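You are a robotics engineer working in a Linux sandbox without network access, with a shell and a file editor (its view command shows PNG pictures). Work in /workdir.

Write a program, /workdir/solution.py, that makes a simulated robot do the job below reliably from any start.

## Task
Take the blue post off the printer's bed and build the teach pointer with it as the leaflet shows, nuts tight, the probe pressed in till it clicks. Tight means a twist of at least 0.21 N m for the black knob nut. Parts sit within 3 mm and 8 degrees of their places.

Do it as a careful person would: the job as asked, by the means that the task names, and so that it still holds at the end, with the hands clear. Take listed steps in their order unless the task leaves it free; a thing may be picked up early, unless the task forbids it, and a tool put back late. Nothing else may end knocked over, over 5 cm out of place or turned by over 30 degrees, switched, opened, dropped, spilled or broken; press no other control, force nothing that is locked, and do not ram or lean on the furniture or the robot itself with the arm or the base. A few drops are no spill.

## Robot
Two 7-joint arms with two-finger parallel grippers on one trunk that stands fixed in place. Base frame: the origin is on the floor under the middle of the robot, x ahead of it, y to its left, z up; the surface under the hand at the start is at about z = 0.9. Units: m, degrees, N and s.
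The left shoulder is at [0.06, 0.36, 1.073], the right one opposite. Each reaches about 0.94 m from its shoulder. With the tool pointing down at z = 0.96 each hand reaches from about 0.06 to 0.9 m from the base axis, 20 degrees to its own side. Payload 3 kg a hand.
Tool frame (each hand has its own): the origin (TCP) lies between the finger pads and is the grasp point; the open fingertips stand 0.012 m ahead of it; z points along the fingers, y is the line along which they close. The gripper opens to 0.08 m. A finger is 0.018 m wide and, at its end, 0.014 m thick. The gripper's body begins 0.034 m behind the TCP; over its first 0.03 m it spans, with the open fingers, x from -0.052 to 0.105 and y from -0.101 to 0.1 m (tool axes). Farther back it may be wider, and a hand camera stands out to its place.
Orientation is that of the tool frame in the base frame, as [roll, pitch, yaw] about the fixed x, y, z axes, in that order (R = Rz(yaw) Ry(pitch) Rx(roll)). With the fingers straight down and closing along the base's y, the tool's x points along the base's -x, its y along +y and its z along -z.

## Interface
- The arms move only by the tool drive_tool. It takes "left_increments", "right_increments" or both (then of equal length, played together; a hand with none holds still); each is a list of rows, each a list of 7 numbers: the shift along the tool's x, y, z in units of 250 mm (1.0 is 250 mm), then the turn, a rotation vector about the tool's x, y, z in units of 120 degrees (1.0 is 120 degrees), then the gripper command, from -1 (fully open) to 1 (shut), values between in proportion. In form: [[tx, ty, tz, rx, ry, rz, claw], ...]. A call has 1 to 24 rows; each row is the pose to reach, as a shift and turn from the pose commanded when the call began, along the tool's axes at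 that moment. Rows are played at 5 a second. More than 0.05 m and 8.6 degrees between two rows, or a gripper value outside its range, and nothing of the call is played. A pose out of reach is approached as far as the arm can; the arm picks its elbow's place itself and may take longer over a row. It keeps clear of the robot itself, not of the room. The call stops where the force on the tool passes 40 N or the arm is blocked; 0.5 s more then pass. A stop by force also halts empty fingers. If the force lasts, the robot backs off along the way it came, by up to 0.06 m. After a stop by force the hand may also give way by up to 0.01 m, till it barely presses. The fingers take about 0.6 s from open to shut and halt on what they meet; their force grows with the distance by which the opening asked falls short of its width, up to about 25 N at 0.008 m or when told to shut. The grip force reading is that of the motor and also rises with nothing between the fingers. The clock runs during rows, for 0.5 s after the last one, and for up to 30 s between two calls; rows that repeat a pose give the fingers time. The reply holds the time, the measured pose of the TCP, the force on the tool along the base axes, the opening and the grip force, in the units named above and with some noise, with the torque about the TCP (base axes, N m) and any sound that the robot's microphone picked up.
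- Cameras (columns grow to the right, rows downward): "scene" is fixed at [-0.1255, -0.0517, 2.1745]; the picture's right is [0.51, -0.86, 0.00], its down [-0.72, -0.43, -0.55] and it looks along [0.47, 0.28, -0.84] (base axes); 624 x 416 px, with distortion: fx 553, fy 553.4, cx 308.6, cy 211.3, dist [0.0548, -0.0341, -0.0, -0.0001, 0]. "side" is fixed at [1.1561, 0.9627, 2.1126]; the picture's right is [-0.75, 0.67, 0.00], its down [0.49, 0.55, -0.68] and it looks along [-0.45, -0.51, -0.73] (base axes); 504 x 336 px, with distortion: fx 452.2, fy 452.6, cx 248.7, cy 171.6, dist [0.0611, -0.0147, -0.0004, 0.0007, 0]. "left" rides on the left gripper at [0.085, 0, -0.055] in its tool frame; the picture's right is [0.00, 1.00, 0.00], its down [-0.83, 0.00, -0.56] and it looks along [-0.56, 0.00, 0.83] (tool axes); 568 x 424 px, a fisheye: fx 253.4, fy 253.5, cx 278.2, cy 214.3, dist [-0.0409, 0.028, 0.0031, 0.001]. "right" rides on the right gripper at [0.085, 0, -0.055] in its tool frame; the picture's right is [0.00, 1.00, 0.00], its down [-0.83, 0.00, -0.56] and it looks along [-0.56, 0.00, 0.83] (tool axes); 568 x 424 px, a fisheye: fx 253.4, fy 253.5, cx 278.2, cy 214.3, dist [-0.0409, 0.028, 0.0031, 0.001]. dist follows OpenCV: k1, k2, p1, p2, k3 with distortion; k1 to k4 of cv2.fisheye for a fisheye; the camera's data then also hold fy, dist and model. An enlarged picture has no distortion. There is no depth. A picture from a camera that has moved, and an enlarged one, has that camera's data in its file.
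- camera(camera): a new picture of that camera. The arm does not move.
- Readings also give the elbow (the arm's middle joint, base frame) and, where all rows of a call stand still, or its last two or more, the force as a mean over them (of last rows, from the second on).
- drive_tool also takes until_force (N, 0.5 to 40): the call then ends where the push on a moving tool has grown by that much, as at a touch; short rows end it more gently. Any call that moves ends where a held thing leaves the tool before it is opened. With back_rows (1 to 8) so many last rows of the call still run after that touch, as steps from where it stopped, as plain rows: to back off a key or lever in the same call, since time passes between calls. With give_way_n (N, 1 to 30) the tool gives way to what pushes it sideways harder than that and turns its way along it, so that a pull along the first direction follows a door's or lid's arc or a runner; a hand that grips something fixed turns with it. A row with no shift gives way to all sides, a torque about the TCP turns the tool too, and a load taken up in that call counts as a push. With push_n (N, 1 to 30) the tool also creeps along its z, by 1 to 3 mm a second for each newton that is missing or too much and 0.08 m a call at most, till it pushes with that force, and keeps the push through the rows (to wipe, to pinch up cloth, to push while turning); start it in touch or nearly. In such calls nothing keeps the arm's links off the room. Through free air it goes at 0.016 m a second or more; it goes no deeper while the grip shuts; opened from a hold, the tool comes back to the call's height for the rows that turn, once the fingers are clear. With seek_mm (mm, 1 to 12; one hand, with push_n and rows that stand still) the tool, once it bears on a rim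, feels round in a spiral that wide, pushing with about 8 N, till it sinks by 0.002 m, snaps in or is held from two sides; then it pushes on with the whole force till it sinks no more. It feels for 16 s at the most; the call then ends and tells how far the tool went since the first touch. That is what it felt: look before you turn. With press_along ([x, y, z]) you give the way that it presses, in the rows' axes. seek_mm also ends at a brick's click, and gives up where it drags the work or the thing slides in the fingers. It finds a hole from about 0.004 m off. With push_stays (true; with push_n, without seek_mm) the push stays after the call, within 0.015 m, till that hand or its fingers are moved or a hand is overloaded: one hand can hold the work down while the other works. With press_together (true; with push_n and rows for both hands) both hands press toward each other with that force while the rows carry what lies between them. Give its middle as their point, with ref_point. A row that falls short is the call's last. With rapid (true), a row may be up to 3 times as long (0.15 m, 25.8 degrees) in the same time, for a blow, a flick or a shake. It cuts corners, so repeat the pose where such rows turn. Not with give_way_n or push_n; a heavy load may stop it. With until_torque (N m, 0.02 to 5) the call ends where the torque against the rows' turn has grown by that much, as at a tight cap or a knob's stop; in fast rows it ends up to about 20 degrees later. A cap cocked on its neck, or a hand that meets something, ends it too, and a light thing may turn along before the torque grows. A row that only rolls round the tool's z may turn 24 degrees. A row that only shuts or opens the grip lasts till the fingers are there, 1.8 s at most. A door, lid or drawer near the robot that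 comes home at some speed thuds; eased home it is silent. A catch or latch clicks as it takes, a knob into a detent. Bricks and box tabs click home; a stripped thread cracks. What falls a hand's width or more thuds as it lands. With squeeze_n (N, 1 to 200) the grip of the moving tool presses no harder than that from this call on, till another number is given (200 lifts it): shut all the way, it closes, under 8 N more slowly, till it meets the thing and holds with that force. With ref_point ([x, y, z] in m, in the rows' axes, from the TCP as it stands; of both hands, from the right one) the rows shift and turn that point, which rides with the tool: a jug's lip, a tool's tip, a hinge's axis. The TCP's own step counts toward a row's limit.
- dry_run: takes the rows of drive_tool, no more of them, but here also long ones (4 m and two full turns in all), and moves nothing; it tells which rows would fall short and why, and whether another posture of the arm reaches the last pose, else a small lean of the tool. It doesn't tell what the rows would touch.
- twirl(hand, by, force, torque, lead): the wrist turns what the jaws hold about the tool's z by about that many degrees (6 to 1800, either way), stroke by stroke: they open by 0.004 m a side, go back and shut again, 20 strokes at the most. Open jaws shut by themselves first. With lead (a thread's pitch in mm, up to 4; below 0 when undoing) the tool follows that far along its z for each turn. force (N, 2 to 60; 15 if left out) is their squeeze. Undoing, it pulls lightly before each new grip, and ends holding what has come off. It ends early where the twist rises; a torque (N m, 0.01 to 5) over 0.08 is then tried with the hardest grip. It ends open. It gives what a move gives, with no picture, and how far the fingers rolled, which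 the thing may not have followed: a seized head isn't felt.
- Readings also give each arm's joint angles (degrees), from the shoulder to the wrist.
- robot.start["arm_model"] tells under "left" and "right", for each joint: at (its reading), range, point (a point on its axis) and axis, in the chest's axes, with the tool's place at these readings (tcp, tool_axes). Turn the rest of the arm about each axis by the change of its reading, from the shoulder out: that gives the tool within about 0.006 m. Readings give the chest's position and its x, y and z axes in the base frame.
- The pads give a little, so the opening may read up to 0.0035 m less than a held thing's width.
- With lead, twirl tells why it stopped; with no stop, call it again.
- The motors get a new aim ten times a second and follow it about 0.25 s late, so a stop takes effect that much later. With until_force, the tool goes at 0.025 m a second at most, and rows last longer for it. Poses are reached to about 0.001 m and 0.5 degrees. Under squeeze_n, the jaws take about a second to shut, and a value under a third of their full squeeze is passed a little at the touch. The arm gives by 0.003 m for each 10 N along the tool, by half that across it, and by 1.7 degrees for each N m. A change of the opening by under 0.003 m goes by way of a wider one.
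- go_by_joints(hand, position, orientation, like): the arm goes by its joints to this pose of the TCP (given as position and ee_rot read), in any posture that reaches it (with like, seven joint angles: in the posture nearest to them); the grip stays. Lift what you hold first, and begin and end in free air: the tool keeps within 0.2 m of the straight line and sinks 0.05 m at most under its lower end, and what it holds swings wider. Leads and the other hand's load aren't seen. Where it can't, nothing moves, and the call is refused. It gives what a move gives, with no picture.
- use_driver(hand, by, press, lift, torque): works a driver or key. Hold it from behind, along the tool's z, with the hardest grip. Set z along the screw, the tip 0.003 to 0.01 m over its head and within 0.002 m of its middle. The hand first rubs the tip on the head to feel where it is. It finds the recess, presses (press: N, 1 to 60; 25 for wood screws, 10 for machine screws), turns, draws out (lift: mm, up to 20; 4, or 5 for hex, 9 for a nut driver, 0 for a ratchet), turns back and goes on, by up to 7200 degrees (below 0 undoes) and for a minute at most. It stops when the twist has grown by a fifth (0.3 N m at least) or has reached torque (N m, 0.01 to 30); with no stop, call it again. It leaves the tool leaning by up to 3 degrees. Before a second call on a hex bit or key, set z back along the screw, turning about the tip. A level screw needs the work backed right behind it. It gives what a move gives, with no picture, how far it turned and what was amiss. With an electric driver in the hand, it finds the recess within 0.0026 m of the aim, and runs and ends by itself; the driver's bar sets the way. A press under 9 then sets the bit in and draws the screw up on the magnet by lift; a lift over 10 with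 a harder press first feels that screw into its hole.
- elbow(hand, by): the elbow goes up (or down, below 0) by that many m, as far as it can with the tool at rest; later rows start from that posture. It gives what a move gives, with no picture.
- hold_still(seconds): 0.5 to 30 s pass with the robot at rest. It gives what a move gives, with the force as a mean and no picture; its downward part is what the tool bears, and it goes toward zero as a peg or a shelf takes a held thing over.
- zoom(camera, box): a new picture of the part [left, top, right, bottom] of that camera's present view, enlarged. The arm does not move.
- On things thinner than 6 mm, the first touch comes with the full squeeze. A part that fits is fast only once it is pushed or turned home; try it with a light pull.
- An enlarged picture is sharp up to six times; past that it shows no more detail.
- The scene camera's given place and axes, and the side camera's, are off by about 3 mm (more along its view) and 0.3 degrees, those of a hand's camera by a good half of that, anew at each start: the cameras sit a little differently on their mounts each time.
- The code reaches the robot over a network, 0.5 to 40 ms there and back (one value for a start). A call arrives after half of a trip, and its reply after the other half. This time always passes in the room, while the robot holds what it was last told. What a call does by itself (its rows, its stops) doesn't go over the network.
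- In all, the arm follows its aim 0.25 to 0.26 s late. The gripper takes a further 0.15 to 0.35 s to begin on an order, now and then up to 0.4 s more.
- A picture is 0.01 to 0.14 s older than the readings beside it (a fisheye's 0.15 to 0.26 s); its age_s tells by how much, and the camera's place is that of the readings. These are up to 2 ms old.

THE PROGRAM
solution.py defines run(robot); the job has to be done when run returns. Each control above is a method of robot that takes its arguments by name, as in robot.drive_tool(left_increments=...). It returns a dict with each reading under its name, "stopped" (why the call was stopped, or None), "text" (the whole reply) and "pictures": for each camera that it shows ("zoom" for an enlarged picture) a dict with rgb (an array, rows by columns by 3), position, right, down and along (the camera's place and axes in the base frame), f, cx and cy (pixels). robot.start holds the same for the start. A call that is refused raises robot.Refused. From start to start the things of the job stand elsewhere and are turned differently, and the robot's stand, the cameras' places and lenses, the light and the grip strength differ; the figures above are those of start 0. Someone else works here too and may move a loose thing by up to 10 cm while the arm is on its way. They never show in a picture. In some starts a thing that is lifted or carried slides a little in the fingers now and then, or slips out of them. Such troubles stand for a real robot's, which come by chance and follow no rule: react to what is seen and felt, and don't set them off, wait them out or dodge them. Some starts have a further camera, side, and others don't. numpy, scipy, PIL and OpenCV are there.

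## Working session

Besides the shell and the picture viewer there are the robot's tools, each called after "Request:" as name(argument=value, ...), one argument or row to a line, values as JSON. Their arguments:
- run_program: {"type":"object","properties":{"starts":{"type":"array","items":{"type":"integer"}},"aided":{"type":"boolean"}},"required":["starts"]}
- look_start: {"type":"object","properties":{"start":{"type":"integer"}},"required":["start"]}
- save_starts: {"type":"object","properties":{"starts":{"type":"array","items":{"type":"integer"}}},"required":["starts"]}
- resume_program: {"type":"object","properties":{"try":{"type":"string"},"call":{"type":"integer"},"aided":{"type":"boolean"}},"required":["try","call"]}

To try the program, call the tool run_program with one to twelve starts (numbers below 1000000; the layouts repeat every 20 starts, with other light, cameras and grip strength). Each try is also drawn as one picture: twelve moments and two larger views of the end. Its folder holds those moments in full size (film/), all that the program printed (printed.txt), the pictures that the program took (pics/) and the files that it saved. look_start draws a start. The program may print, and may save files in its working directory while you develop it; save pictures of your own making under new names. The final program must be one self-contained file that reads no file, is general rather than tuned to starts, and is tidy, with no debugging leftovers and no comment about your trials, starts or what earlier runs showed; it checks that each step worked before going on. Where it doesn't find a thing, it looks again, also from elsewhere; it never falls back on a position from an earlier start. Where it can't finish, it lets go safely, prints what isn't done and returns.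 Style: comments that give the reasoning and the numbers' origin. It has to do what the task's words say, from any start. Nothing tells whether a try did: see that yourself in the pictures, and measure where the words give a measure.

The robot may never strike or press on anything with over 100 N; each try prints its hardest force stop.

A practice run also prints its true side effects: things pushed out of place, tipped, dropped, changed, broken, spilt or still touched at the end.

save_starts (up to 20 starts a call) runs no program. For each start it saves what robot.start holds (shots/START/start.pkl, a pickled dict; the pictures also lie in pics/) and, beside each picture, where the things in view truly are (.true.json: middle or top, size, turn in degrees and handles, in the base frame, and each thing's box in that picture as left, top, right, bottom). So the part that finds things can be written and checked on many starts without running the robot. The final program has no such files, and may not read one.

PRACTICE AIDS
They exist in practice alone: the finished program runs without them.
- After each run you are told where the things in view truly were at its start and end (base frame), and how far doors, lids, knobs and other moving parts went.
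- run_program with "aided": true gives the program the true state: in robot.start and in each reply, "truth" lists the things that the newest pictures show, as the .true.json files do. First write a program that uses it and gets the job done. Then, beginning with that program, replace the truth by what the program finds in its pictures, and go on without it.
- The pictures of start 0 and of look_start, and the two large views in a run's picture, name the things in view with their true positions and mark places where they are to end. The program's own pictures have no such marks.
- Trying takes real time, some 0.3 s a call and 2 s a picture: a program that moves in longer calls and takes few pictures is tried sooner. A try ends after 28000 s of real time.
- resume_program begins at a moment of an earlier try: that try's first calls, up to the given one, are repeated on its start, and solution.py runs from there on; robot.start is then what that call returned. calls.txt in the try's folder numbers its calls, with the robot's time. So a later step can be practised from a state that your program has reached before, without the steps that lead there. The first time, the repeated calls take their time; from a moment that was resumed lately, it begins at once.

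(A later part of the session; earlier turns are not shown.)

```bash
cd /workdir; cat src/50_room.py src/55_crew.py src/60_plan.py
```

```text
# ---------------------------------------------------------------- the parts, and ways to hold them

# tool: the tool's pose in the part's frame. The same grip can be had every so many degrees round the part.
Grip = namedtuple('Grip', 'cost tool width every', defaults=[15])

PAD = np.array([(-9, -40, -6), (9, 40, 12)]) * MM   # what lies between the pads
FINGER_PLAY = 7 * MM                # the fingers come and go this much wider than the part
APPROACH = 45 * MM                  # from this far back the camera sees the part past the fingers
FAR = 25 * MM                       # more room than this is no better
LEANS = (0, 10, -10, 20, -20, 33, -33, 45, -45, 57, -57, 68, -68, 79, -79, 90, -90, 123, -123, 135, -135, 147, -147, 180)


def box_gap(points, boxes):
    """From the boxes to the nearest of the points (3 x n), counted along their axes, up to FAR."""
    low, high = boxes.astype(points.dtype).transpose(1, 0, 2)[..., None]
    points = points.compress(((points > low.min(0) - FAR) & (points < high.max(0) + FAR)).all(0), axis=1)
    return float(np.maximum(low - points, points - high).max(1).min(initial=FAR))


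def grips_across(solid, width, band, heights, yaw=0):
    """Grips across a round band (width, and from and to which height, in mm) of a solid, at any lean.

    The pads touch the band along a line. The longer it is, the better the part is kept from tipping.
    """
    touched = np.outer(np.arange(*band, 0.5) + 0.25, UP) * MM
    hand = np.concatenate([finger_boxes(width * MM + FINGER_PLAY), BULK])
    offsets = [(0, back) for back in (2.5, 5, 7.5, 10.5, 13)] + [(aside, back) for aside in (5, -5) for back in (4, 8)]
    grips = []
    for (rank, height), (aside, back), lean in itertools.product(enumerate(heights), offsets, LEANS):
        tool = tool_pose(height * MM * UP, yaw, lean) * Pose(np.array([aside, 0, -back]) * MM)
        on_pad = tool.inv()(touched)
        length = 0.5 * ((on_pad > PAD[0]) & (on_pad < PAD[1])).all(1).sum()
        if length >= 6 and box_gap(tool.inv()(solid.skin).T, hand) > 3 * MM:
            grips.append(Grip(6 / length + 0.04 * back + 0.1 * abs(aside) + 0.15 * rank, tool, width * MM))
    return grips


class Part:
    """A part of the kit.

    seats: where it belongs in the stand's frame (mm). base: the part that guides it there (None: the stand).
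    entry: how far it goes on to that (mm), stiff: how much of this takes a twist or a push.
    period: the turn after which it looks the same (15 stands for round). rests: the tilts at which it can lie still.
    colour: its hue in degrees, or for a grey one its range of brightness.
    """

    def __init__(self, name, solid, colour, grips, seats, base, entry, stiff=0, period=15, rests=(0, 90, 180)):
        self.name, self.solid, self.colour, self.base = name, solid, colour, base
        self.grips = self.seat_grips = grips
        self.seats, self.entry, self.stiff = np.array(seats) * MM, entry * MM, stiff * MM
        self.period, self.rests = period, rests
        self.pose, self.doubtful = None, True                               # doubtful: to be looked at before anything else
        self.tight, self.tries = False, 0                                   # of a nut
        self.spins = [0] if solid is YOKE else range(0, period, 15)         # all others can be gripped all round

    def alike(self, pose, spins=(0,)):
        """The pose spun by each of the spins, and all poses in which the part looks the same as in those."""
        return [pose.spun(spin + again) for spin in spins for again in range(0, 360, self.period)]

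    def coloured(self, hsv):
        """Which pixels could be the part's. The margins allow for a camera's colour cast."""
        hue, saturation, value = np.moveaxis(hsv, -1, 0)
        if isinstance(self.colour, tuple):
            return (saturation < 0.3) & (value >= self.colour[0]) & (value <= self.colour[1])
        return (np.abs(wrap(hue - self.colour)) < 11) & (saturation > 0.35)

    def resting(self, at, yaw, tilt):
        """Its pose on the floor, with its middle over the point at."""
        R = turn('z', yaw) @ turn('y', tilt)
        return Pose(at - np.r_[(R @ self.solid.middle)[:2], (self.solid.skin @ R[2]).min()], R)


def kit():
    """The parts in the leaflet's order."""
    # Where the tray's rim leaves no room beside the adapter, the fingertips take two of its pins instead.
    by_two_pins = [Grip(1.5 + 0.03 * abs(lean), tool_pose(np.r_[PINS[1:].mean(0), 12.8 + 0.17 * abs(lean)] * MM, PIN_BEARING + flip, lean)
                        .backed(12 * MM), 48.5 * MM, 120) for flip in (0, 180) for lean in (0, 10, -10)]
    adapter = Part('pin adapter', ADAPTER, 22, grips_across(ADAPTER, 60, (0, 11.5), (6, 9)) + by_two_pins,
                   [(0, 0, 26)], None, 6, period=360)
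    post = Part('blue post', POST, 197, grips_across(POST, 32, (52, 134), (115, 96, 68)),
                [(0, 0, 38)], adapter, 9.5, period=120, rests=(0, 98))
    # The yoke goes down over the whole post, so for that it is held by one end, the hand leaning away.
    by_the_end = [Grip(cost, tool_pose(np.array([0, 66, 5]) * MM, -90, lean).backed(2 * MM), 27 * MM)
                  for cost, lean in ((1.8, 12), (2.0, 17), (2.6, 8))]
    yoke = Part('yoke', YOKE, 48, grips_across(YOKE, 59, (0, 10), (5,), 90) + by_the_end,
                [(0, 0, 68)], None, 108, period=180, rests=(0,))
    yoke.seat_grips = by_the_end
    nut_grips = grips_across(NUT, 28, (8.3, 18.6), (13.5, 16.5))
    nuts = [Part('knob nut', NUT, (0, 0.47), nut_grips, [(0, -STUD_Y, 78), (0, STUD_Y, 78)], None, 6.8,
                 stiff=6, rests=(0, 50, 90, 180)) for _ in range(2)]
    collar = Part('collar', COLLAR, (0.25, 1), grips_across(COLLAR, 46.5, (12, 51), (32, 42, 48)),
                  [(0, 0, 78)], post, 98, rests=(0, 96, 180))
    cap = Part('cap', CAP, 132, grips_across(CAP, 41.5, (1, 22.5), (12, 17)), [(0, 0, 152)], post, 24)
    probe = Part('probe', PROBE, (0.1, 0.7), grips_across(PROBE, 13, (10.5, 35.6), (24, 30, 16)),
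                 [(0, 0, 181)], cap, 10.3, stiff=6, rests=(0, 90))
    guard = Part('guard', GUARD, 4, grips_across(GUARD, 20, (0, 44.7), (24, 36, 12)), [(0, 0, 191)], probe, 42.5)
    return [adapter, post, yoke, *nuts, collar, cap, probe, guard]


# ---------------------------------------------------------------- the bench, and room to move over it

class Bench:
    """What is known of where things are. A part that is held, or lost, has no pose."""

    def __init__(self, arms):
        self.tray = self.stand = self.leaflet = self.bed = None
        self.arms, self.parts, self.built = arms, kit(), []
        # The arms' own columns, which get wider at the shoulder, stand close to the table's edge.
        self.columns = np.vstack([arm.chain.points[0] + at_height(ring(0.09 if z < -0.07 else 0.13, 60), z)
                                  for arm in arms for z in spaced(-0.18, 0.08, 12 * MM)])

    @property
    def due(self):
        """The next part to be built in."""
        return next((part for part in self.parts if part not in self.built), None)

    def move_stand(self, pose):
        for part in self.built:
            part.pose = pose * self.stand.inv() * part.pose
        self.stand = pose

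    def things(self, *without):
        """The tray and what is on and round it, as (solid, pose)."""
        return [(TRAY, self.tray), (TRAY_FITTINGS, self.tray), (STAND, self.stand),
                *[(part.solid, part.pose) for part in self.parts if part.pose and part not in without]]

    def skin(self, *without):
        """All to keep off. While the part that is due is lost, it may well be on its seat."""
        things, due = self.things(*without), self.due
        if due and not due.pose and due not in (*without, *[arm.load for arm in self.arms]):
            things += [(due.solid, seat) for seat in self.seats(due)]
        return np.vstack([self.columns, self.leaflet(LEAFLET_SKIN), self.bed(PRINTER_SKIN),
                          *[pose(solid.skin) for solid, pose in things]])

    def seats(self, part):
        """Where the part belongs. The two nuts are alike, so each may take the stud that the other has left free."""
        others = [other.pose.p for other in self.parts if other.solid is part.solid and other is not part and other.pose]
        seats = [self.stand * Pose(seat) for seat in part.seats]
        return [seat for seat in seats if all(np.linalg.norm(seat.p - other) > 15 * MM for other in others)]

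    def seat_of(self, part):
        """The seat that the part is on, if any. The task allows 3 mm and 8 degrees; a nut counts once it is on its thread."""
        for seat in self.seats(part) if part.pose else ():
            off = seat.inv() * part.pose
            higher = off.p[2] - np.clip(off.p[2], 0, part.entry * (part.solid is NUT))
            turned = abs(wrap(off.yaw, part.period)) if part.period > 15 else 0
            if np.linalg.norm([*off.p[:2], higher]) < 2.6 * MM and max(off.tilt, turned) < 6:
                return seat
        return None

    def in_the_open(self, points, eye):
        """Which points are seen against the table, and not in or behind the printer or the leaflet with its pictures."""
        blocks = [(self.bed, block) for block in PRINTER_BLOCKS] + [(self.leaflet, bounds(LEAFLET_SKIN))]
        behind = eye + (points - eye) * (eye[2] - TABLE) / (eye[2] - points[:, 2:])
        return (~np.any([np.less(*crossing(block, pose.inv()(points), pose.inv()(eye))) for pose, block in blocks], 0)
                & (self.tray.inv()(behind)[:, 0] > (TABLE_EDGE + 4) * MM))

    def can_rest(self, part, pose):
        """Whether the part could stay like that: over the table, not sunk into it, and lying on or against something."""
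        points = pose(part.solid.skin)
        if (points[:, 2] - self.floor(points)).min() < -5.5 * MM or self.tray.inv()(pose(part.solid.middle))[0] < TABLE_EDGE * MM:
            return False
        props = np.vstack([self.bed(PRINTER_SKIN), *[place(solid.skin) for solid, place in self.things(part)]])
        return bool((points[:, 2] < self.clutter(points)).any()
                    or np.isfinite(cKDTree(points).query(props, distance_upper_bound=6 * MM)[0]).any())

    def on_tray(self, points):
        return (np.abs(self.tray.inv()(points)[..., :2]) < np.array(TRAY_INSIDE) * MM).all(-1)

    def floor(self, points):
        """The height of the tray's floor or the table under the points."""
        return TABLE + TRAY_FLOOR * MM * self.on_tray(points)

    def clutter(self, points):
        """The height up to which there may be things unknown: flat tools round the tray, cups farther to the side."""
        aside = np.abs(self.tray.inv()(points)[..., 1]) > 0.47
        return TABLE + np.where(self.on_tray(points), TRAY_FLOOR + 3, np.where(aside, 120, 24)) * MM


Way = namedtuple('Way', 'cost arm stops posture')   # stops: (tool pose, opening), joined by straight lines

# The least gaps, to things and to the floor: at a grip, for a look, and in a swing (over any small part).
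ROOM_TO_GRIP = np.array([1.5, 0.8]) * MM
ROOM_TO_LOOK = np.array([20, 50]) * MM
ROOM_TO_SWING = np.array([15, 58]) * MM
EXIT_STEP = 12 * MM


def corners_of(path):
    """The path's ends, and the points at which it turns."""
    return path[:1] + [b for a, b, c in zip(path, path[1:], path[2:]) if not np.allclose(b - a, c - b)] + path[1:][-1:]


class Space:
    """What one arm has to keep off, as a cloud of points."""

    CORNERS = lattice([0, 1], [0, 1], [0, 1]), np.arange(3)

    def __init__(self, bench, arm, *without):
        self.bench, self.arm = bench, arm
        points = bench.skin(*without)
        self.tree = cKDTree(points, balanced_tree=False)
        self.points = np.ascontiguousarray(points[points[:, 2].argsort()].T, np.float32)

    def gaps(self, tool, opening, load=None):
        """From the hand, and the points of its load, to the nearest thing and down to the floor."""
        R, p, gaps = tool.R.astype(np.float32), tool.p.astype(np.float32)[:, None], []
        if load is not None:
            load = tool(load)
            gaps.append([self.tree.query(load, distance_upper_bound=FAR)[0].min(), (load[:, 2] - self.bench.floor(load)).min()])
        for boxes, floor, doubt in ((finger_boxes(opening), self.bench.floor, 0), (BULK, self.bench.clutter, 3 * MM)):
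            corners = tool(boxes[:, self.CORNERS[0], self.CORNERS[1]].reshape(-1, 3))
            first, last = self.points[2].searchsorted(np.float32(bounds(corners[:, 2]) + [-FAR, FAR]))
            gaps.append([box_gap(R.T @ (self.points[:, first:last] - p), boxes) - doubt, (corners[:, 2] - floor(corners)).min()])
        return np.min(gaps, 0)

    def strain(self, postures, reached):
        """The cost of postures; endless for those that miss their pose or put the forearm into something."""
        middles = self.arm.chain.link_middles(postures)
        to_things = self.tree.query(middles, distance_upper_bound=0.12)[0]
        gaps = np.minimum(to_things, middles[..., 2] - self.bench.clutter(middles)).min(1) - LINK_RADIUS
        return np.where(reached & (gaps > 5 * MM), self.arm.chain.strain(postures) + 10 * MM / np.maximum(gaps, MM), np.inf)

    def crowding(self, stops, least):
        """A cost for how narrow the way through the stops is; endless where it has less room than least."""
        between = [(pose, opening) for (a, _), (b, opening) in zip(stops, stops[1:]) for pose in line(a, b, 15 * MM, 8)[:-1]]
        narrowest = np.full(2, FAR)
        for pose, opening in stops + between:
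            gaps = self.gaps(pose, opening)
            if (gaps < least).any():
                return np.inf
            narrowest = np.minimum(narrowest, gaps)
        return float((1 / narrowest - 1 / FAR) @ [4 * MM, 0.6 * MM])

    def easiest(self, options, least=ROOM_TO_GRIP, bound=np.inf):
        """Of the options (cost, stops), the Way that costs least with strain and crowding. None if none is under bound."""
        arm, best = self.arm, None
        options = [(cost + arm.bad_luck(stops[0][0]), stops) for cost, stops in options if cost < bound]
        # The cheap tests come first: the room at the second stop, which is the narrowest, then the posture at the first.
        options = [(cost, self.crowding(stops[:2][-1:], least), stops) for cost, stops in options]
        options = [option for option in options if option[0] + option[1] < bound]
        if not options:
            return None
        postures, reached = arm.chain.postures([stops[0][0] for _, _, stops in options])
        strains = (self.strain(postures, reached) + 0.05 * np.abs(postures - arm.joints).max(1)).reshape(len(options), -1)
        postures = postures.reshape(len(options), -1, 7)[range(len(options)), strains.argmin(1)]
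        ranked = sorted(zip(options, strains.min(1), postures), key=lambda item: item[0][0] + item[0][1] + item[1])
        for (cost, crowding, stops), strain, posture in ranked:
            if cost + crowding + strain >= bound:
< truncated lines 252-281 >
...lf, tool, posture, load):
        """Ways out that go on up, or back toward the robot, by different lengths; the shortest first."""
        poses, posture = self.way_out(tool, posture, load)
        exits = [(0, poses, posture)]
        for direction in unit([(0, 0, 1), (-1, 0, 1), (-1, 0, 0)]):
            tools = [poses[-1].shifted(length * direction) for length in np.arange(1, 17) * 15 * MM]
            postures, reached = self.arm.chain.solve(posture, tools)
            for k, strain in enumerate(self.strain(postures, reached)):
                if np.isinf(strain) or (self.gaps(tools[k], self.arm.opening, load) < ROOM_TO_SWING / [2, 1]).any():
                    break
                exits += [(k, [*poses, tools[k]], postures[k])] * (k % 4 == 3)
        return [way[1:] for way in sorted(exits, key=lambda way: way[0])]

    def can_swing(self, first, last, load):
        """Whether the way by the joints between two postures is clear."""
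        postures = np.linspace(first, last, int(np.abs(last - first).max() / np.radians(2)) + 2)
        _, _, p, R = self.arm.chain.forward(postures)
        likeliest_first = sorted(range(len(p)), key=lambda i: (i > 3, -(i & -i)))
        return (all((self.gaps(Pose(p[i], R[i]), self.arm.opening, load) >= ROOM_TO_SWING).all() for i in likeliest_first)
                and np.isfinite(self.strain(postures, True)).all())

    def route(self, way):
        """To the way's first stop: the poses out of here, the postures to swing through, and the poses that lead in there.

        Where no direct swing is clear, the arm is drawn in for it, more and more.
        """
        arm = self.arm
        load = arm.held(arm.load.solid.sparse_skin) if arm.load else None
        sides = self.exits(arm.aim, arm.joints, load), self.exits(way.stops[0][0], way.posture, load)
        for share in (0, 0.35, 0.7, 1):
            ends = [((poses, posture, arm.chain.drawn_in(posture, share)) for poses, posture in exits)
                    for exits in sides]
            ends = [itertools.islice((end for end in side if self.can_swing(*end[1:], load)), 8) for side in ends]
            for (out, _, first), (back_in, posture, last) in itertools.product(*ends):
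                if self.can_swing(first, last, load):
                    return out, [first, last, posture], back_in[::-1]
        raise Trouble(f'the {arm.side} arm has no clear way to {np.round(way.stops[0][0].p, 3)}')


# ---------------------------------------------------------------- both arms together

class Crew:
    """Gets one arm at a time to where it is needed, while the other waits out of the way."""

    def __init__(self, robot):
        self.arms = [Arm(robot, 'left'), Arm(robot, 'right')]
        self.bench = Bench(self.arms)
        self.working = None         # the way that an arm is on or was on last; None when both are parked

    def waiting_place(self, arm):
        """Beside the work and higher than anything there."""
        return tool_pose((0.3, -0.56 * arm.chain.hand, TABLE + 0.43))

    def travel(self, way):
        """Go to the way's first stop."""
        arm = way.arm
        if self.working and self.working.arm is not arm:
            self.park()
        self.working = way
        out, postures, back_in = Space(self.bench, arm).route(way)
        if out[1:]:
            arm.move(*out[1:])
        arm.swing(postures, back_in[0])
        if back_in[1:]:
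            arm.move(*back_in[1:])
        if not arm.load and abs(arm.opening - way.stops[0][1]) > 1.5 * MM:
            arm.set_opening(way.stops[0][1])

    def park(self):
        if self.working:
            arm = self.working.arm
            place = self.waiting_place(arm)
            postures, reached = arm.chain.postures([place])
            self.travel(Way(0, arm, [(place, arm.opening)], postures[np.where(reached, arm.chain.strain(postures), np.inf).argmin()]))
            self.working = None

    def easiest(self, options_of, least, arms=None):
        """The easiest way for one of the arms; the one at work is preferred. options_of(space) gives an arm's options."""
        best = None
        for arm in arms or self.arms:
            space, change = Space(self.bench, arm), float(not self.working or self.working.arm is not arm)
            options = [(cost + change, stops) for cost, stops in options_of(space)]
            best = space.easiest(options, least, best.cost if best else np.inf) or best
        return best


# ---------------------------------------------------------------- choosing grips and places

Goal = namedtuple('Goal', 'is_seat places')         # places: (cost, the part's pose, how far above it to begin)

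HOVER = 9 * MM                      # a held part waits this far over what it is to go on to
MOST_LEAN = 95                      # degrees from straight down
STROKES = (100, 70, 45)             # degrees that a nut is turned by at a time, as the post leaves room


def lean_cost(tool):
    """Fingers pointing down and closing level are best."""
    lean, roll = np.degrees(np.arccos(np.clip(tool.R[2, [2, 1]], -1, 1))) - [180, 90]
    return (lean / 50) ** 2 + (roll / 20) ** 2 if abs(lean) < MOST_LEAN and abs(roll) < 40 else np.inf


def turned_about(centre, degrees, pose):
    """The pose turned about the vertical through centre."""
    return upright(centre, degrees) * pose.shifted(-centre)


def leaving(tool, width):
    """The stops at which the fingers let go and draw back."""
    return [(tool, width + FINGER_PLAY), (tool.backed(APPROACH), width + FINGER_PLAY)]


def best_over(grips, ends, search, enough=40):
    """The cheapest Way that search(grip, bound) finds.

    Grips are tried from the least leaning on, as judged at ends (lists of the part's poses), and only a few
    more once one works.
    """
    leans = [sum(min(lean_cost(pose * grip.tool) for pose in poses) for poses in ends) for grip in grips]
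    best, bound = None, np.inf
    for lean, grip in sorted(zip(leans, grips), key=lambda item: item[0] + item[1].cost):
        if lean + grip.cost >= bound or not enough:
            break
        way = search(grip, bound - grip.cost)
        if way:
            best, bound = way, grip.cost + way.cost - 0.1
        enough -= best is not None
    return best


class Planner:
    def __init__(self, bench, arms):
        self.bench, self.arms = bench, arms

    def seat_goal(self, part):
        # The post's top would meet the hand's body before the collar is down, so that may slide the last bit alone.
        shorts = np.array([0, 13, 19, 25] if part.solid is COLLAR else [0]) * MM
        return Goal(True, [(30 * short, seat.raised(short), part.entry + HOVER - short)
                           for seat in self.bench.seats(part) for short in shorts])

    def ground_plan(self, part):
        """All that takes up room on the tray, seen from above."""
        return cKDTree(np.vstack([pose(solid.skin)[:, :2] for solid, pose in self.bench.things(part) if solid is not TRAY]))

    def rest_goal(self, part, tilt):
        """The freest spots on the tray, for the part to rest at that tilt; away from here and from parts needed sooner."""
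        bench = self.bench
        radius = np.hypot(*part.resting(np.zeros(3), 0, tilt)(part.solid.skin).T[:2]).max()
        inside = np.array(TRAY_INSIDE) * MM
        flat = lattice(*[spaced(-half, half, 10 * MM) for half in inside])
        spots = bench.tray(at_height(flat, TRAY_FLOOR * MM))
        to_things = self.ground_plan(part).query(spots[:, :2])[0] - radius
        to_rim = (inside - np.abs(flat)).min(1) - radius
        sooner = [other.pose.p for other in bench.parts[:bench.parts.index(part) + 1] if other.pose] + [bench.stand.p]
        costs = (np.where((to_things > 8 * MM) & (to_rim > 4 * MM), 0, np.inf)
                 + 2 * np.maximum(1 - to_things / 0.05, 0) ** 2 + np.maximum(1 - to_rim / 0.025, 0) ** 2
                 + 3 * np.maximum(1 - cKDTree(sooner).query(spots)[0] / 0.17, 0))
        places = []
        while np.isfinite(costs.min()) and len(places) < (48 if tilt % 180 else 7):
            cost, spot = costs.min(), spots[costs.argmin()]
            places += [(cost, part.resting(spot, yaw, tilt), 25 * MM) for yaw in range(0, 360 if tilt % 180 else 1, 30)]
            costs[np.linalg.norm(spots - spot, axis=1) < 35 * MM] = np.inf
        return Goal(False, places)

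    def perch_goal(self, yoke):
        """Places where the yoke leans on the tray's rim, with an end sticking out for the fingers to get round."""
        ground, places = self.ground_plan(yoke), []
        fingers = lattice([-47, -40, 40, 47], [-9, 0, 9], [0]) * MM
        footprint = np.vstack([yoke.solid.sparse_skin, fingers])
        spaces = [Space(self.bench, arm, yoke) for arm in self.arms]
        for (yaw, (along, out)), over in itertools.product(zip((0, 90, 180, 270), [TRAY_INSIDE, TRAY_INSIDE[::-1]] * 2), (46, 33)):
            slope = np.degrees(np.arcsin((TRAY_RIM - TRAY_FLOOR) / (over + yoke.solid.box[1, 1] / MM)))
            on_rim = Pose(R=turn('x', slope)) * Pose((0, -over * MM, 0))
            for x in spaced(51 - along, along - 51, 12):
                pose = self.bench.tray * upright((0, 0, 0), yaw) * Pose(np.array([x, out, TRAY_RIM]) * MM) * on_rim
                room = ground.query(pose(footprint)[:, :2])[0].min()
                if room < 3 * MM or (yoke.pose and np.linalg.norm(pose.p - yoke.pose.p) < 30 * MM):
                    continue
                # The grip by the end, which this is all for, has to be possible there; at two leans, for a margin.
                ways = [[self.pick_way(space, yoke, [pose], grip) for space in spaces] for grip in yoke.seat_grips[:2]]
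                if all(map(any, ways)):
                    places.append((8 * MM / room + min(way.cost for way in ways[0] if way), pose, 25 * MM))
        return Goal(False, sorted(places, key=lambda place: place[0])[:16])

    def rest_goals(self, part, tilt):
        """Where to put a part that can't go to its seat as it is: each a step nearer that than the next."""
        if part.solid is YOKE:
            yield self.perch_goal(part)
        if part.solid is not YOKE or tilt > 30:
            yield self.rest_goal(part, 0)
        if tilt > 30 and len(part.rests) > 1:
            yield self.rest_goal(part, min(part.rests, key=lambda rest: abs(rest - 95)))
        if tilt > 130:
            yield self.rest_goal(part, 180)

    def goals(self, part):
        return itertools.chain([self.seat_goal(part)], self.rest_goals(part, part.pose.tilt))

    def in_the_way(self, part):
        """The loose parts, nearest first, without which there would be a grip for this one."""
        loose = [other for other in self.bench.parts if other is not part and other.pose and other not in self.bench.built]
        for other in sorted(loose, key=lambda other: np.linalg.norm(other.pose.p - part.pose.p)):
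            pose, other.pose = other.pose, None
            possible = any(self.choose_pick(part, goal) for goal in self.goals(part))
            other.pose = pose
            if possible:
                yield other

    def lift(self, part):
        """How far the part has to go straight up to be free of what it stands in or on."""
        own = part.pose(part.solid.skin)
        middle = part.pose(part.solid.middle)[:2]
        radius = np.linalg.norm(own[:, :2] - middle, axis=1).max()
        rest = np.vstack([pose(solid.skin) for solid, pose in self.bench.things(part)])
        top = rest[np.linalg.norm(rest[:, :2] - middle, axis=1) < radius, 2].max(initial=0)
        return max(top - own[:, 2].min() + HOVER, 14 * MM)

    def pick_way(self, space, part, poses, grip, lift=14 * MM, bound=np.inf):
        tools = [pose * grip.tool for pose in poses]
        return space.easiest([(lean_cost(tool), leaving(tool, grip.width)[::-1] + [(tool, grip.width), (tool.raised(lift), grip.width)])
                              for tool in tools], bound=bound)

    def place_way(self, space, part, goal, held, width, spins=(0,), bound=np.inf):
        """The easiest way to put the part, held like that, at one of the goal's places."""
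        options, grip = [], held.inv()
        for cost, place, rise in goal.places:
            for tool in [pose * grip for pose in part.alike(place, spins)]:
                total, stops = cost + lean_cost(tool), [(tool.raised(rise), width), (tool, width)]
                if total >= bound:
                    continue
                if goal.is_seat and part.solid is NUT:
                    ends = [turned_about(place.p, -stroke, tool) for stroke in STROKES[:2]]
                    options += [(total + rank, stops + [(end, width)] + leaving(end, width)) for rank, end in enumerate(ends)]
                else:
                    options.append((total, stops + leaving(tool, width)))
        return space.easiest(options, bound=bound)

    def choose_pick(self, part, goal):
        """The way to grip the part from which it can be put at one of the goal's places, both with the least trouble."""
        spaces, lift = [Space(self.bench, arm, part) for arm in self.arms], self.lift(part)
        ends = [part.alike(pose, part.spins) for pose in [part.pose] + [place for _, place, _ in goal.places[:1]]]

        def search(grip, bound):
            found, spins = None, [spin for spin in part.spins if spin % grip.every == 0]
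            # On the seat the part's turn about its axis counts, so pick and place have to agree in it.
            pairs = [([spin], [spin]) for spin in spins] if goal.is_seat else [(spins, part.spins)]
            for (here, there), space in itertools.product(pairs, spaces):
                pick = self.pick_way(space, part, part.alike(part.pose, here), grip, lift, bound)
                place = pick and self.place_way(space, part, goal, grip.tool.inv(), grip.width, there, bound - pick.cost)
                if place:
                    found = pick._replace(cost=pick.cost + place.cost)
                    bound = found.cost - 0.1
            return found

        return best_over(part.seat_grips if goal.is_seat else part.grips, ends, search) if goal.places else None

    def stroke_way(self, nut, seat):
        """The easiest way to turn a nut that is on its stud, all the way down."""
        spaces, poses = [Space(self.bench, arm, nut) for arm in self.arms], nut.alike(seat)

        def search(grip, bound):
            options = [(lean_cost(tool) + rank, leaving(tool, grip.width)[::-1] + leaving(turned_about(seat.p, -stroke, tool), grip.width))
                       for tool in [pose * grip.tool for pose in poses] for rank, stroke in enumerate(STROKES)]
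            return min(filter(None, [space.easiest(options, bound=bound) for space in spaces]), key=lambda way: way.cost, default=None)

        # The twist that the fingers can give hangs on the grip, so that counts threefold.
        return best_over([grip._replace(cost=3 * grip.cost) for grip in nut.grips], [poses], search)
```

```bash
cd /workdir; cat src/70_find.py
```

```text
# ---------------------------------------------------------------- finding things

FLAT = spread(8, 8, 0, 0, 0, 5)                 # for what stands flat on a known floor
ON_FLOOR = spread(5, 5, 1, 3, 3, 20)            # for a part at rest, seen from one side
ANYHOW = spread(5, 5, 5, 12, 12, 20)            # for a part seen from two sides
IN_HAND = spread(2, 1, 2, 2, 8, 2)              # along the tool's axes: it can slide and turn between the pads
ON_STUD = spread(3, 3, 0.3)
ON_SEAT = spread(0.7, 0.7, 0.7, 1, 1, 2)
GOOD, SOUND, FAIR = 0.55, 0.43, 0.35            # shares of a thing's edges that match the pictures


def likeness(part, view, point):
    """How much each pixel looks like the part. A grey one has to stand out from the floor as well."""
    return np.float32(part.coloured(view.hsv) * (view.stands_out(point) if isinstance(part.colour, tuple) else 1))


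def colour_match(part, pose, views, others, around=True):
    """1 where all that the part would cover in the pictures has its colour, and a band round that is unlike it."""
    sums = np.zeros((2, 2))
    for view in views:
        free = ~view.covered(others, 2 * MM)
        inner, near, far = (view.covered([(part.solid, pose)], margin * MM) & free for margin in (0, 2, 7))
        sums += [(part.coloured(view.hsv)[inner].sum(), inner.sum()),
                 (likeness(part, view, pose.p)[far & ~near].sum(), (far & ~near).sum())]
    inside, outside = sums[:, 0] / np.maximum(sums[:, 1], 30)
    return min(inside / 0.7, 1) * min(1.25 - outside * around, 1)


def every_way_up(part, middle):
    """Poses round a middle, some 20 degrees apart."""
    turns = [turn('z', yaw) @ turn('y', tilt) @ turn('z', spin)
             for tilt in range(0, 91 if part.solid is YOKE else 181, 18)
             for yaw in np.linspace(0, 360, int(19 * np.sin(np.radians(tilt))) + 1, endpoint=False)
             for spin in (range(0, 180, 18) if part.solid is YOKE else [0])]
    return [Pose(middle - R @ part.solid.skin.mean(0), R) for R in turns]


class Finder:
    def __init__(self, crew):
        self.crew, self.bench = crew, crew.bench
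        self.decoys = []            # (solid, place) of what looked like a part from afar and was none

    def bring_camera(self, points, earlier, distance, elevations=(55, 70, 40, 85, 25), apart=45, arms=None):
        """Go to where little is in the way of the points, apart (degrees) from the earlier views. Gives the arm."""
        middle = bounds(points).mean(0)
        radius = min(np.linalg.norm(points - middle, axis=1).max(), 45 * MM)

        def options(distance, space):
            arm = space.arm
            for (rank, elevation), yaw in itertools.product(enumerate(elevations), range(0, 360, 30)):
                tool = arm.viewpoint(middle, distance, yaw, elevation)
                sight = unit(tool(arm.mount.p) - middle)
                if all(angle_between(sight, view.eye - middle) >= apart for view in earlier):
                    clear = space.tree.query(middle + np.outer(np.linspace(radius + 15 * MM, distance, 20), sight))[0].min()
                    hidden = hand_hides(tool.inv()(points), arm.mount.p, arm.opening).mean()
                    yield 0.25 * rank + 5 * max(1 - clear / radius, 0) + 8 * hidden, [(tool, arm.opening)]

        for farther in (1, 1.2, 1.45):
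            way = self.crew.easiest(functools.partial(options, farther * distance), ROOM_TO_LOOK, arms)
            if way:
                self.crew.travel(way)
                way.arm.settle()
                return way.arm
        raise Trouble(f'no camera gets a view of {np.round(middle, 2)}')

    def look_at(self, points, *where, **how):
        return self.bring_camera(points, *where, **how).zoom(points)

    # ------------------------------------------------------------ the fixtures and the cameras

    def find_bench(self):
        """From over the table's near edge one picture shows the tray, the stand, the leaflet and the printer."""
        bench, (left, right) = self.bench, self.crew.arms
        for arm in (right, left):
            arm.move(tool_pose((0.36, arm.aim.p[1], TABLE + 0.43)), pace=30 * MM)
        right.move(self.crew.waiting_place(right), pace=40 * MM)
        for x, y in [(0.36, 0.05), (0.4, -0.1), (0.4, 0.2), (0.3, 0.0)]:
            left.move(tool_pose((x, y, TABLE + 0.38)), pace=30 * MM)
            left.settle()
            views = [left.look()]
            self.centre_on_fingers(views[0])

            def near(solid, place, reach, step):
                return best_fit(views, solid, [place.spun(yaw) for yaw in range(-20, 21, 4)], reach, step, FLAT, tries=3)

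            shares = np.zeros(4)
            shares[0], bench.tray = near(TRAY, upright((0.45, 0, TABLE)), 0.2, 8 * MM)
            shares[1], bench.stand = near(STAND, bench.tray.raised(TRAY_FLOOR * MM), 0.04, 3 * MM)
            shares[2], bench.leaflet = near(LEAFLET, bench.tray * Pose((0, 0.32, 0)), 0.06, 4 * MM)
            shares[3], bench.bed = near(BED, bench.tray * Pose((0.36, 0, 0)), 0.06, 4 * MM)
            log('bench', shares, bench.tray, bench.stand, bench.leaflet, bench.bed)
            if shares.min() > 0.2 and shares[1] > GOOD:
                self.crew.working = Way(0, left, [(left.aim, left.opening)], left.joints)
                return
        raise Trouble('the tray, the stand, the leaflet or the printer was not found')

    def centre_on_fingers(self, view):
        """Correct the camera's place on the hand by where it sees its own open fingers."""
        share, pose = best_fit([view], SEAMS, [view.tool], 6 * MM, 1.5 * MM, spread(5, 5, 5), axes=view.tool.R)
        if share > GOOD:
            view.arm.mount = pose.inv() * view.tool * view.arm.mount

    def calibrate(self, arm):
        """Correct the camera's aim, too: seen from two sides, the stand has to come out at the same place."""
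        bench, views = self.bench, []
        for _ in range(2):
            views.append(self.look_at(bench.stand(STAND.corners), views, 0.24, (55, 65, 45), apart=55, arms=[arm]))
        fingers = arm.look()
        for _ in range(3):
            self.centre_on_fingers(fingers)
            share, bench.stand = fit(views, STAND, bench.stand, FLAT, 4 * MM, mount_unsure=spread(0, 0, 0, 0.3, 0.3, 0.3))
        log('calibrated', arm.side, share, bench.stand, arm.mount)
        if share < FAIR:
            raise Trouble('the stand does not look as it should')

    def measure_tray(self, views):
        """The rim's many close lines leave a fit unsure by 3 mm, so the stand tells more, provided it is in its place."""
        bench = self.bench
        by_stand = bench.stand * Pose(-np.array([*STAND_PLACE, TRAY_FLOOR]) * MM)
        share, by_stand = fit(views, TRAY, by_stand, spread(0.05, 0.05, 0, 0, 0, 0.01))
        free_share, free = fit(views, TRAY, bench.tray, FLAT, 6 * MM)
        bench.tray = by_stand if share > 0.6 * free_share and np.linalg.norm(free.p - by_stand.p) < 8 * MM else free
        log('tray', share, free_share, bench.tray)

    def find_post_on_bed(self, post):
        """Gives whether it is there."""
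        bench, views = self.bench, []
        for distance in (0.36, 0.3, 0.33, 0.3):
            volume = bench.bed(lattice([-85, 85], [-85, 85], [BED_TOP, BED_TOP + 140]) * MM)
            views.append(self.look_at(volume, views[-1:], distance, (35, 25, 45), apart=20))
            on_bed, bench.bed = best_fit(views, BED, [bench.bed.spun(yaw) for yaw in (-6, -3, 0, 3, 6)], 0.03, 3 * MM, FLAT)
            spots = bench.bed(at_height(lattice([-48, 0, 48], [-48, 0, 48]), BED_TOP) * MM)
            share, pose = self.match(post, views, [upright(spot) for spot in spots], 27 * MM, spread(5, 5, 0.5))
            if share < SOUND:
                lying = [post.resting(spot, yaw, post.rests[1]) for spot in spots for yaw in range(0, 360, 15)]
                share, pose = self.match(post, views, lying, 27 * MM, ON_FLOOR, tries=5)
            log('bed', on_bed, bench.bed, share, pose)
            if share > SOUND and len(views) > 1:
                post.pose, post.doubtful = self.spin(post, views, pose)[1], False
                return True
        return False

    # ------------------------------------------------------------ matching a part

    def match(self, part, views, starts, reach, unsure, step=3 * MM, tries=2, axes=np.eye(3)):
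        """The best fit of a part at rest: (share, pose), the share cut down where the colour is wrong or it could not lie so."""
        others = self.bench.things(part)
        found = [(share * (1 if self.bench.can_rest(part, pose) else 0.3), pose)
                 for share, pose in fits(views, part.solid, starts, reach, step, unsure, others, axes, tries=tries)]
        share, pose = max(found, key=lambda item: item[0])
        return share * colour_match(part, pose, views, others), pose

    def spin(self, part, views, pose):
        """Find how a part that is nearly round is turned about its axis."""
        starts = [pose.spun(spin) for spin in range(0, part.period, 6)]
        return self.match(part, views, starts, 1.5 * MM, spread(1, 1, 0.5, 0.5, 0.5, 5), 1.5 * MM, 4, pose.R)

    def settled(self, part, pose):
        """A part that is all but flat on the floor is flat on it."""
        middle = pose(part.solid.middle)
        for tilt, up in ((0, UP), (180, -UP)):
            R = swing(pose.axis, up) @ pose.R
            flat = Pose(np.r_[middle[:2], self.bench.floor(middle)] - np.r_[(R @ part.solid.middle)[:2], (part.solid.skin @ R[2]).min()], R)
            if abs(pose.tilt - tilt) < 4.5 and abs(flat(part.solid.middle)[2] - middle[2]) < 1.8 * MM:
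                return flat
        return pose

    # ------------------------------------------------------------ from afar

    def survey(self, earlier=()):
        """Pictures from high up that together cover the tray and the table round it; from other sides than earlier ones."""
        views = []
        for y in (0.23, 0.03, -0.17, -0.37):
            tiles = [self.bench.tray(lattice(np.linspace(-0.105, 0.105, 5) + x, np.linspace(-0.115, 0.115, 5) + y, [0])) for x in (-0.045, 0.135)]
            arm = self.bring_camera(np.vstack(tiles), earlier[len(views):][:1], 0.3, (73, 62, 85), apart=25)
            views += [arm.zoom(tile, 0) for tile in tiles]
        return views

    def spots(self, part, views):
        """Places on the floor, likeliest first, where the pictures show something like the part that is not yet known."""
        step, bench = 5 * MM, self.bench
        xs, ys = np.arange(-0.16, 0.26, step), np.arange(-0.47, 0.36, step)
        cells = bench.tray(at_height(lattice(xs, ys), 14 * MM))
        seen, alike, edged = np.zeros((3, len(cells)))

        def blurred(values):
            return cv2.GaussianBlur(values.reshape(len(xs), len(ys), -1), (0, 0), 0.4 * part.solid.radius / step).reshape(values.shape)

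        for view in views:
            shown = view.shows(cells) & bench.in_the_open(cells, view.eye)
            u, v = np.round(view.project(cells[shown])).astype(int).T
            free = ~view.covered(bench.things(part), 3 * MM)[v, u]
            seen[shown] += free
            alike[shown] += free * likeness(part, view, bench.tray.p)[v, u]
            edges = np.zeros((len(cells), 12))
            edges[shown] = (free * view.response(step * view.pixels_per_metre(bench.tray.p))[:, v, u]).T
            edged += np.sort(blurred(edges), 1)[:, :6].mean(1)
        heat = blurred(alike / np.maximum(seen, 1)) * self.nearness(part, cells)
        if isinstance(part.colour, tuple):
            # Much is grey. Unlike a strip of table or a shadow, a part has edges in all directions.
            heat *= np.sqrt(edged / np.maximum(blurred(seen), 0.5))
        spots = []
        while len(spots) < 7 and heat.max() > 0.04:
            spots.append(cells[heat.argmax()])
            heat[np.linalg.norm(cells - spots[-1], axis=1) < part.solid.radius + 12 * MM] = 0
        return [np.r_[spot[:2], bench.floor(spot)] for spot in spots]

    def nearness(self, part, points):
        """How likely places are for a part: less so away from the tray, and not at all where a decoy is."""
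        outside = np.maximum(np.abs(self.bench.tray.inv()(points)[..., :2]) - np.array(TRAY_INSIDE) * MM, 0)
        likely = np.exp(-(outside ** 2).sum(-1) / 0.2 ** 2)
        for solid, place in self.decoys:
            likely = likely * ((solid is not part.solid) | (np.linalg.norm((points - place)[..., :2], axis=-1) > 20 * MM))
        return likely

    def hints(self, part):
        """Where the part is kept on the tray, and where it would be had it fallen toward its seat."""
        homes = {YOKE: [(*np.mean(YOKE_RESTS, 0), REST_TOP)], PROBE: [(*PROBE_CUP, TRAY_FLOOR)]}.get(part.solid, [])
        return ([self.bench.tray * Pose(np.array(home) * MM) for home in homes]
                + [seat.raised(up) for seat in self.bench.seats(part) for up in (0, 8 * MM) if part is self.bench.due])

    def candidates(self, part, views):
        """What may be the part in the survey's pictures: (score, pose), best first."""
        found = [self.match(part, views, [hint], 6 * MM, ON_FLOOR, 2 * MM) for hint in self.hints(part)]
        spots = self.spots(part, views)
        for tilts, spot in itertools.product([part.rests[:1], part.rests[1:]], spots):
            if max([score for score, _ in found], default=0) > GOOD:
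                break
            seeing = [view for view in views if view.shows(spot[None]).all()]
            headings = range(0, 180, 10) if part.solid is YOKE else [0]
            starts = [part.resting(spot, yaw, tilt) for tilt in tilts for yaw in (range(0, 360, 20) if tilt % 180 else headings)]
            if starts and seeing:
                share, pose = self.match(part, seeing, starts, 0.6 * part.solid.radius + 12 * MM, ON_FLOOR, tries=3)
                if 15 < part.period != 180:
                    share, pose = self.spin(part, seeing, pose)
                found.append((share * self.nearness(part, pose(part.solid.middle)) * (1 if pose.tilt < 20 else 0.7), pose))
        return sorted([item for item in found if item[0] > 0.15], key=lambda item: -item[0])

    def take_stock(self, views, *without):
        """Bring the places of the loose parts up to date; those with a colour of their own first."""
        loose = [part for part in self.bench.parts if part not in (*without, *self.bench.built)]
        for part in sorted(loose, key=lambda part: (isinstance(part.colour, tuple), -part.solid.radius)):
            if not part.pose or self.match(part, views, [part.pose], 0, spread(1, 1, 1))[0] < FAIR:
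                part.pose = None
                score, pose = (self.candidates(part, views) or [(0, None)])[0]
                part.pose = pose and self.settled(part, pose)
                part.doubtful = score < GOOD or pose.tilt > 4.5
                log('stock', part.name, score, part.pose)

    # ------------------------------------------------------------ from close by

    def measure(self, part, guess, trusted):
        """Look from two sides at where the part seems to be. Gives whether it is there, and if so keeps its pose."""
        part.pose, views = guess, []
        for _ in range(2):
            views.append(self.look_at(guess(part.solid.corners), views, 0.17 + part.solid.radius))
        part.pose = None
        step = max(part.solid.radius / 12, 2 * MM)
        share, pose = self.match(part, views, [guess], 4 * step, ANYHOW, step)
        if share < GOOD or not trusted:
            other = self.match(part, views, every_way_up(part, self.middle_of_colour(part, views, guess)), 3 * step, ANYHOW, step, 8)
            share, pose = max((share, pose), other, key=lambda found: found[0])
            if 15 < part.period != 180:
                share, pose = self.spin(part, views, pose)
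        log('measured', part.name, share, pose)
        if share > SOUND:
            part.pose, part.doubtful = self.settled(part, pose), False
        return share > SOUND

    def middle_of_colour(self, part, views, guess):
        """The middle of the space near the guess in which all the views show something like the part."""
        middle, radius = guess(part.solid.middle), part.solid.radius
        cells = middle + lattice(*[np.linspace(-1.5, 1.5, 25) * radius] * 3)
        weight = np.exp(-((cells - middle) ** 2).sum(1) / (1.5 * radius) ** 2) * (cells[:, 2] > TABLE)
        for view in views:
            weight *= sample(likeness(part, view, middle)[..., None], view.project(cells))[:, 0] ** 2 + 1e-4
        return weight @ cells / weight.sum()

    def locate(self, part):
        """Find the part: on its seat, where it is thought to be, else anywhere on the bench."""
        guess = part.pose
        for seat in self.bench.seats(part) if part is self.bench.due else ():
            if not guess or np.linalg.norm((guess.p - seat.p)[:2]) < 10 * MM:
                part.pose = guess or seat
                if self.confirm_seated(part):
                    return
        part.pose = guess
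        if guess and self.measure(part, guess, True):
            return
        views = []
        for _ in range(2):
            views = self.survey(views)
            self.take_stock(views, part)
            for _, pose in self.candidates(part, views)[:3]:
                place = pose(part.solid.middle)
                if self.nearness(part, place) and self.measure(part, pose, False):
                    return
                self.decoys.append((part.solid, place))
        self.decoys.clear()
        raise Trouble(f'the {part.name} was not found')

    def check_from_hover(self, part, arm, unsure=None):
        """Measure the part once more, with the hand just short of it."""
        arm.settle()
        flat = min(part.pose.tilt, 180 - part.pose.tilt) < 0.01
        unsure = unsure if unsure is not None else FLAT if flat else ON_FLOOR
        share, pose = self.match(part, [arm.zoom(part.pose(part.solid.corners))], [part.pose], 8 * MM, unsure, 2 * MM)
        log('hover', part.name, share, pose, (pose.p - part.pose.p) / MM)
        if share < FAIR:
            part.doubtful = True
            raise Trouble(f'the {part.name} is not where it was')
        part.pose = pose

    def check_in_hand(self, arm, also=np.zeros((0, 3))):
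        """Measure how the load sits in the fingers. Gives the picture, which shows the points also, too."""
        arm.settle()
        part, tool = arm.load, arm.pose
        view = arm.zoom(np.vstack([tool(arm.held(part.solid.corners)), also]), 4 * MM)
        pads = tool * Pose(PAD.mean(0))

        def swung(angles, reach, step, tries):
            starts = [pads * Pose(R=turn('y', angle)) * pads.inv() * tool * arm.held for angle in angles]
            return best_fit([view], part.solid, starts, reach, step, IN_HAND, self.bench.things(), tool.R, pads.p, tries)

        share, pose = swung([0], 3 * MM, 1.5 * MM, 1)
        if share < GOOD or part.solid is YOKE:
            # Another pose has to match clearly better than the one expected.
            other = swung(range(-96, 97, 4), 10 * MM, 2 * MM, 5)
            share, pose = other if other[0] > share + 0.05 else (share, pose)
        log('in hand', part.name, share, pose, arm.held.step_to(tool.inv() * pose) * [1e3, 1e3, 1e3, 57, 57, 57])
        if share < FAIR:
            raise Trouble(f'the {part.name} is not to be made out in the fingers')
        arm.held = tool.inv() * pose
        return view

    # ------------------------------------------------------------ what is built

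    def shows_seated(self, part, views):
        """Whether the pictures show the part on its seat. Its guide centres it, so it is its height that is in doubt."""
        bench, before = self.bench, part.pose
        seat = min(bench.seats(part), key=lambda seat: np.linalg.norm(seat.p - before.p))
        starts = [before, upright(np.r_[seat.p[:2], before.p[2] if part.solid is NUT else seat.p[2]], before.yaw)]
        share, part.pose = max((fit(views, part.solid, start, ON_SEAT, 3 * MM, bench.things(part)) for start in starts),
                               key=lambda found: found[0])
        share *= colour_match(part, part.pose, views, bench.things(part), around=False)
        log('seated', part.name, share, part.pose)
        seated = share > FAIR and bench.seat_of(part) is not None
        part.pose, part.doubtful = upright(starts[1].p, part.pose.yaw) if seated else before, not seated
        return seated

    def confirm_seated(self, part):
        """The same from up to three sides."""
        views = []
        for _ in range(3):
            views.append(self.look_at(part.pose(part.solid.corners), views, 0.17 + part.solid.radius, (40, 55, 25, 70)))
            if self.shows_seated(part, views[-2:]):
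                return True
        return False

    def check_assembly(self):
        """Measure the stand anew, and take from the list of built parts those last ones that are not on their seats."""
        bench, views = self.bench, []
        for _ in range(2):
            views.append(self.look_at(bench.stand(STAND.corners), views, 0.24, (45, 55, 35, 65)))
        share, pose = best_fit(views, STAND, [bench.stand.spun(yaw) for yaw in range(-12, 13, 3)], 18 * MM, 3 * MM, FLAT, bench.things()[3:])
        log('stand', share, pose)
        if share > FAIR:
            bench.move_stand(pose)
        while bench.built and not self.confirm_seated(bench.built[-1]):
            bench.built.pop().doubtful = True
```

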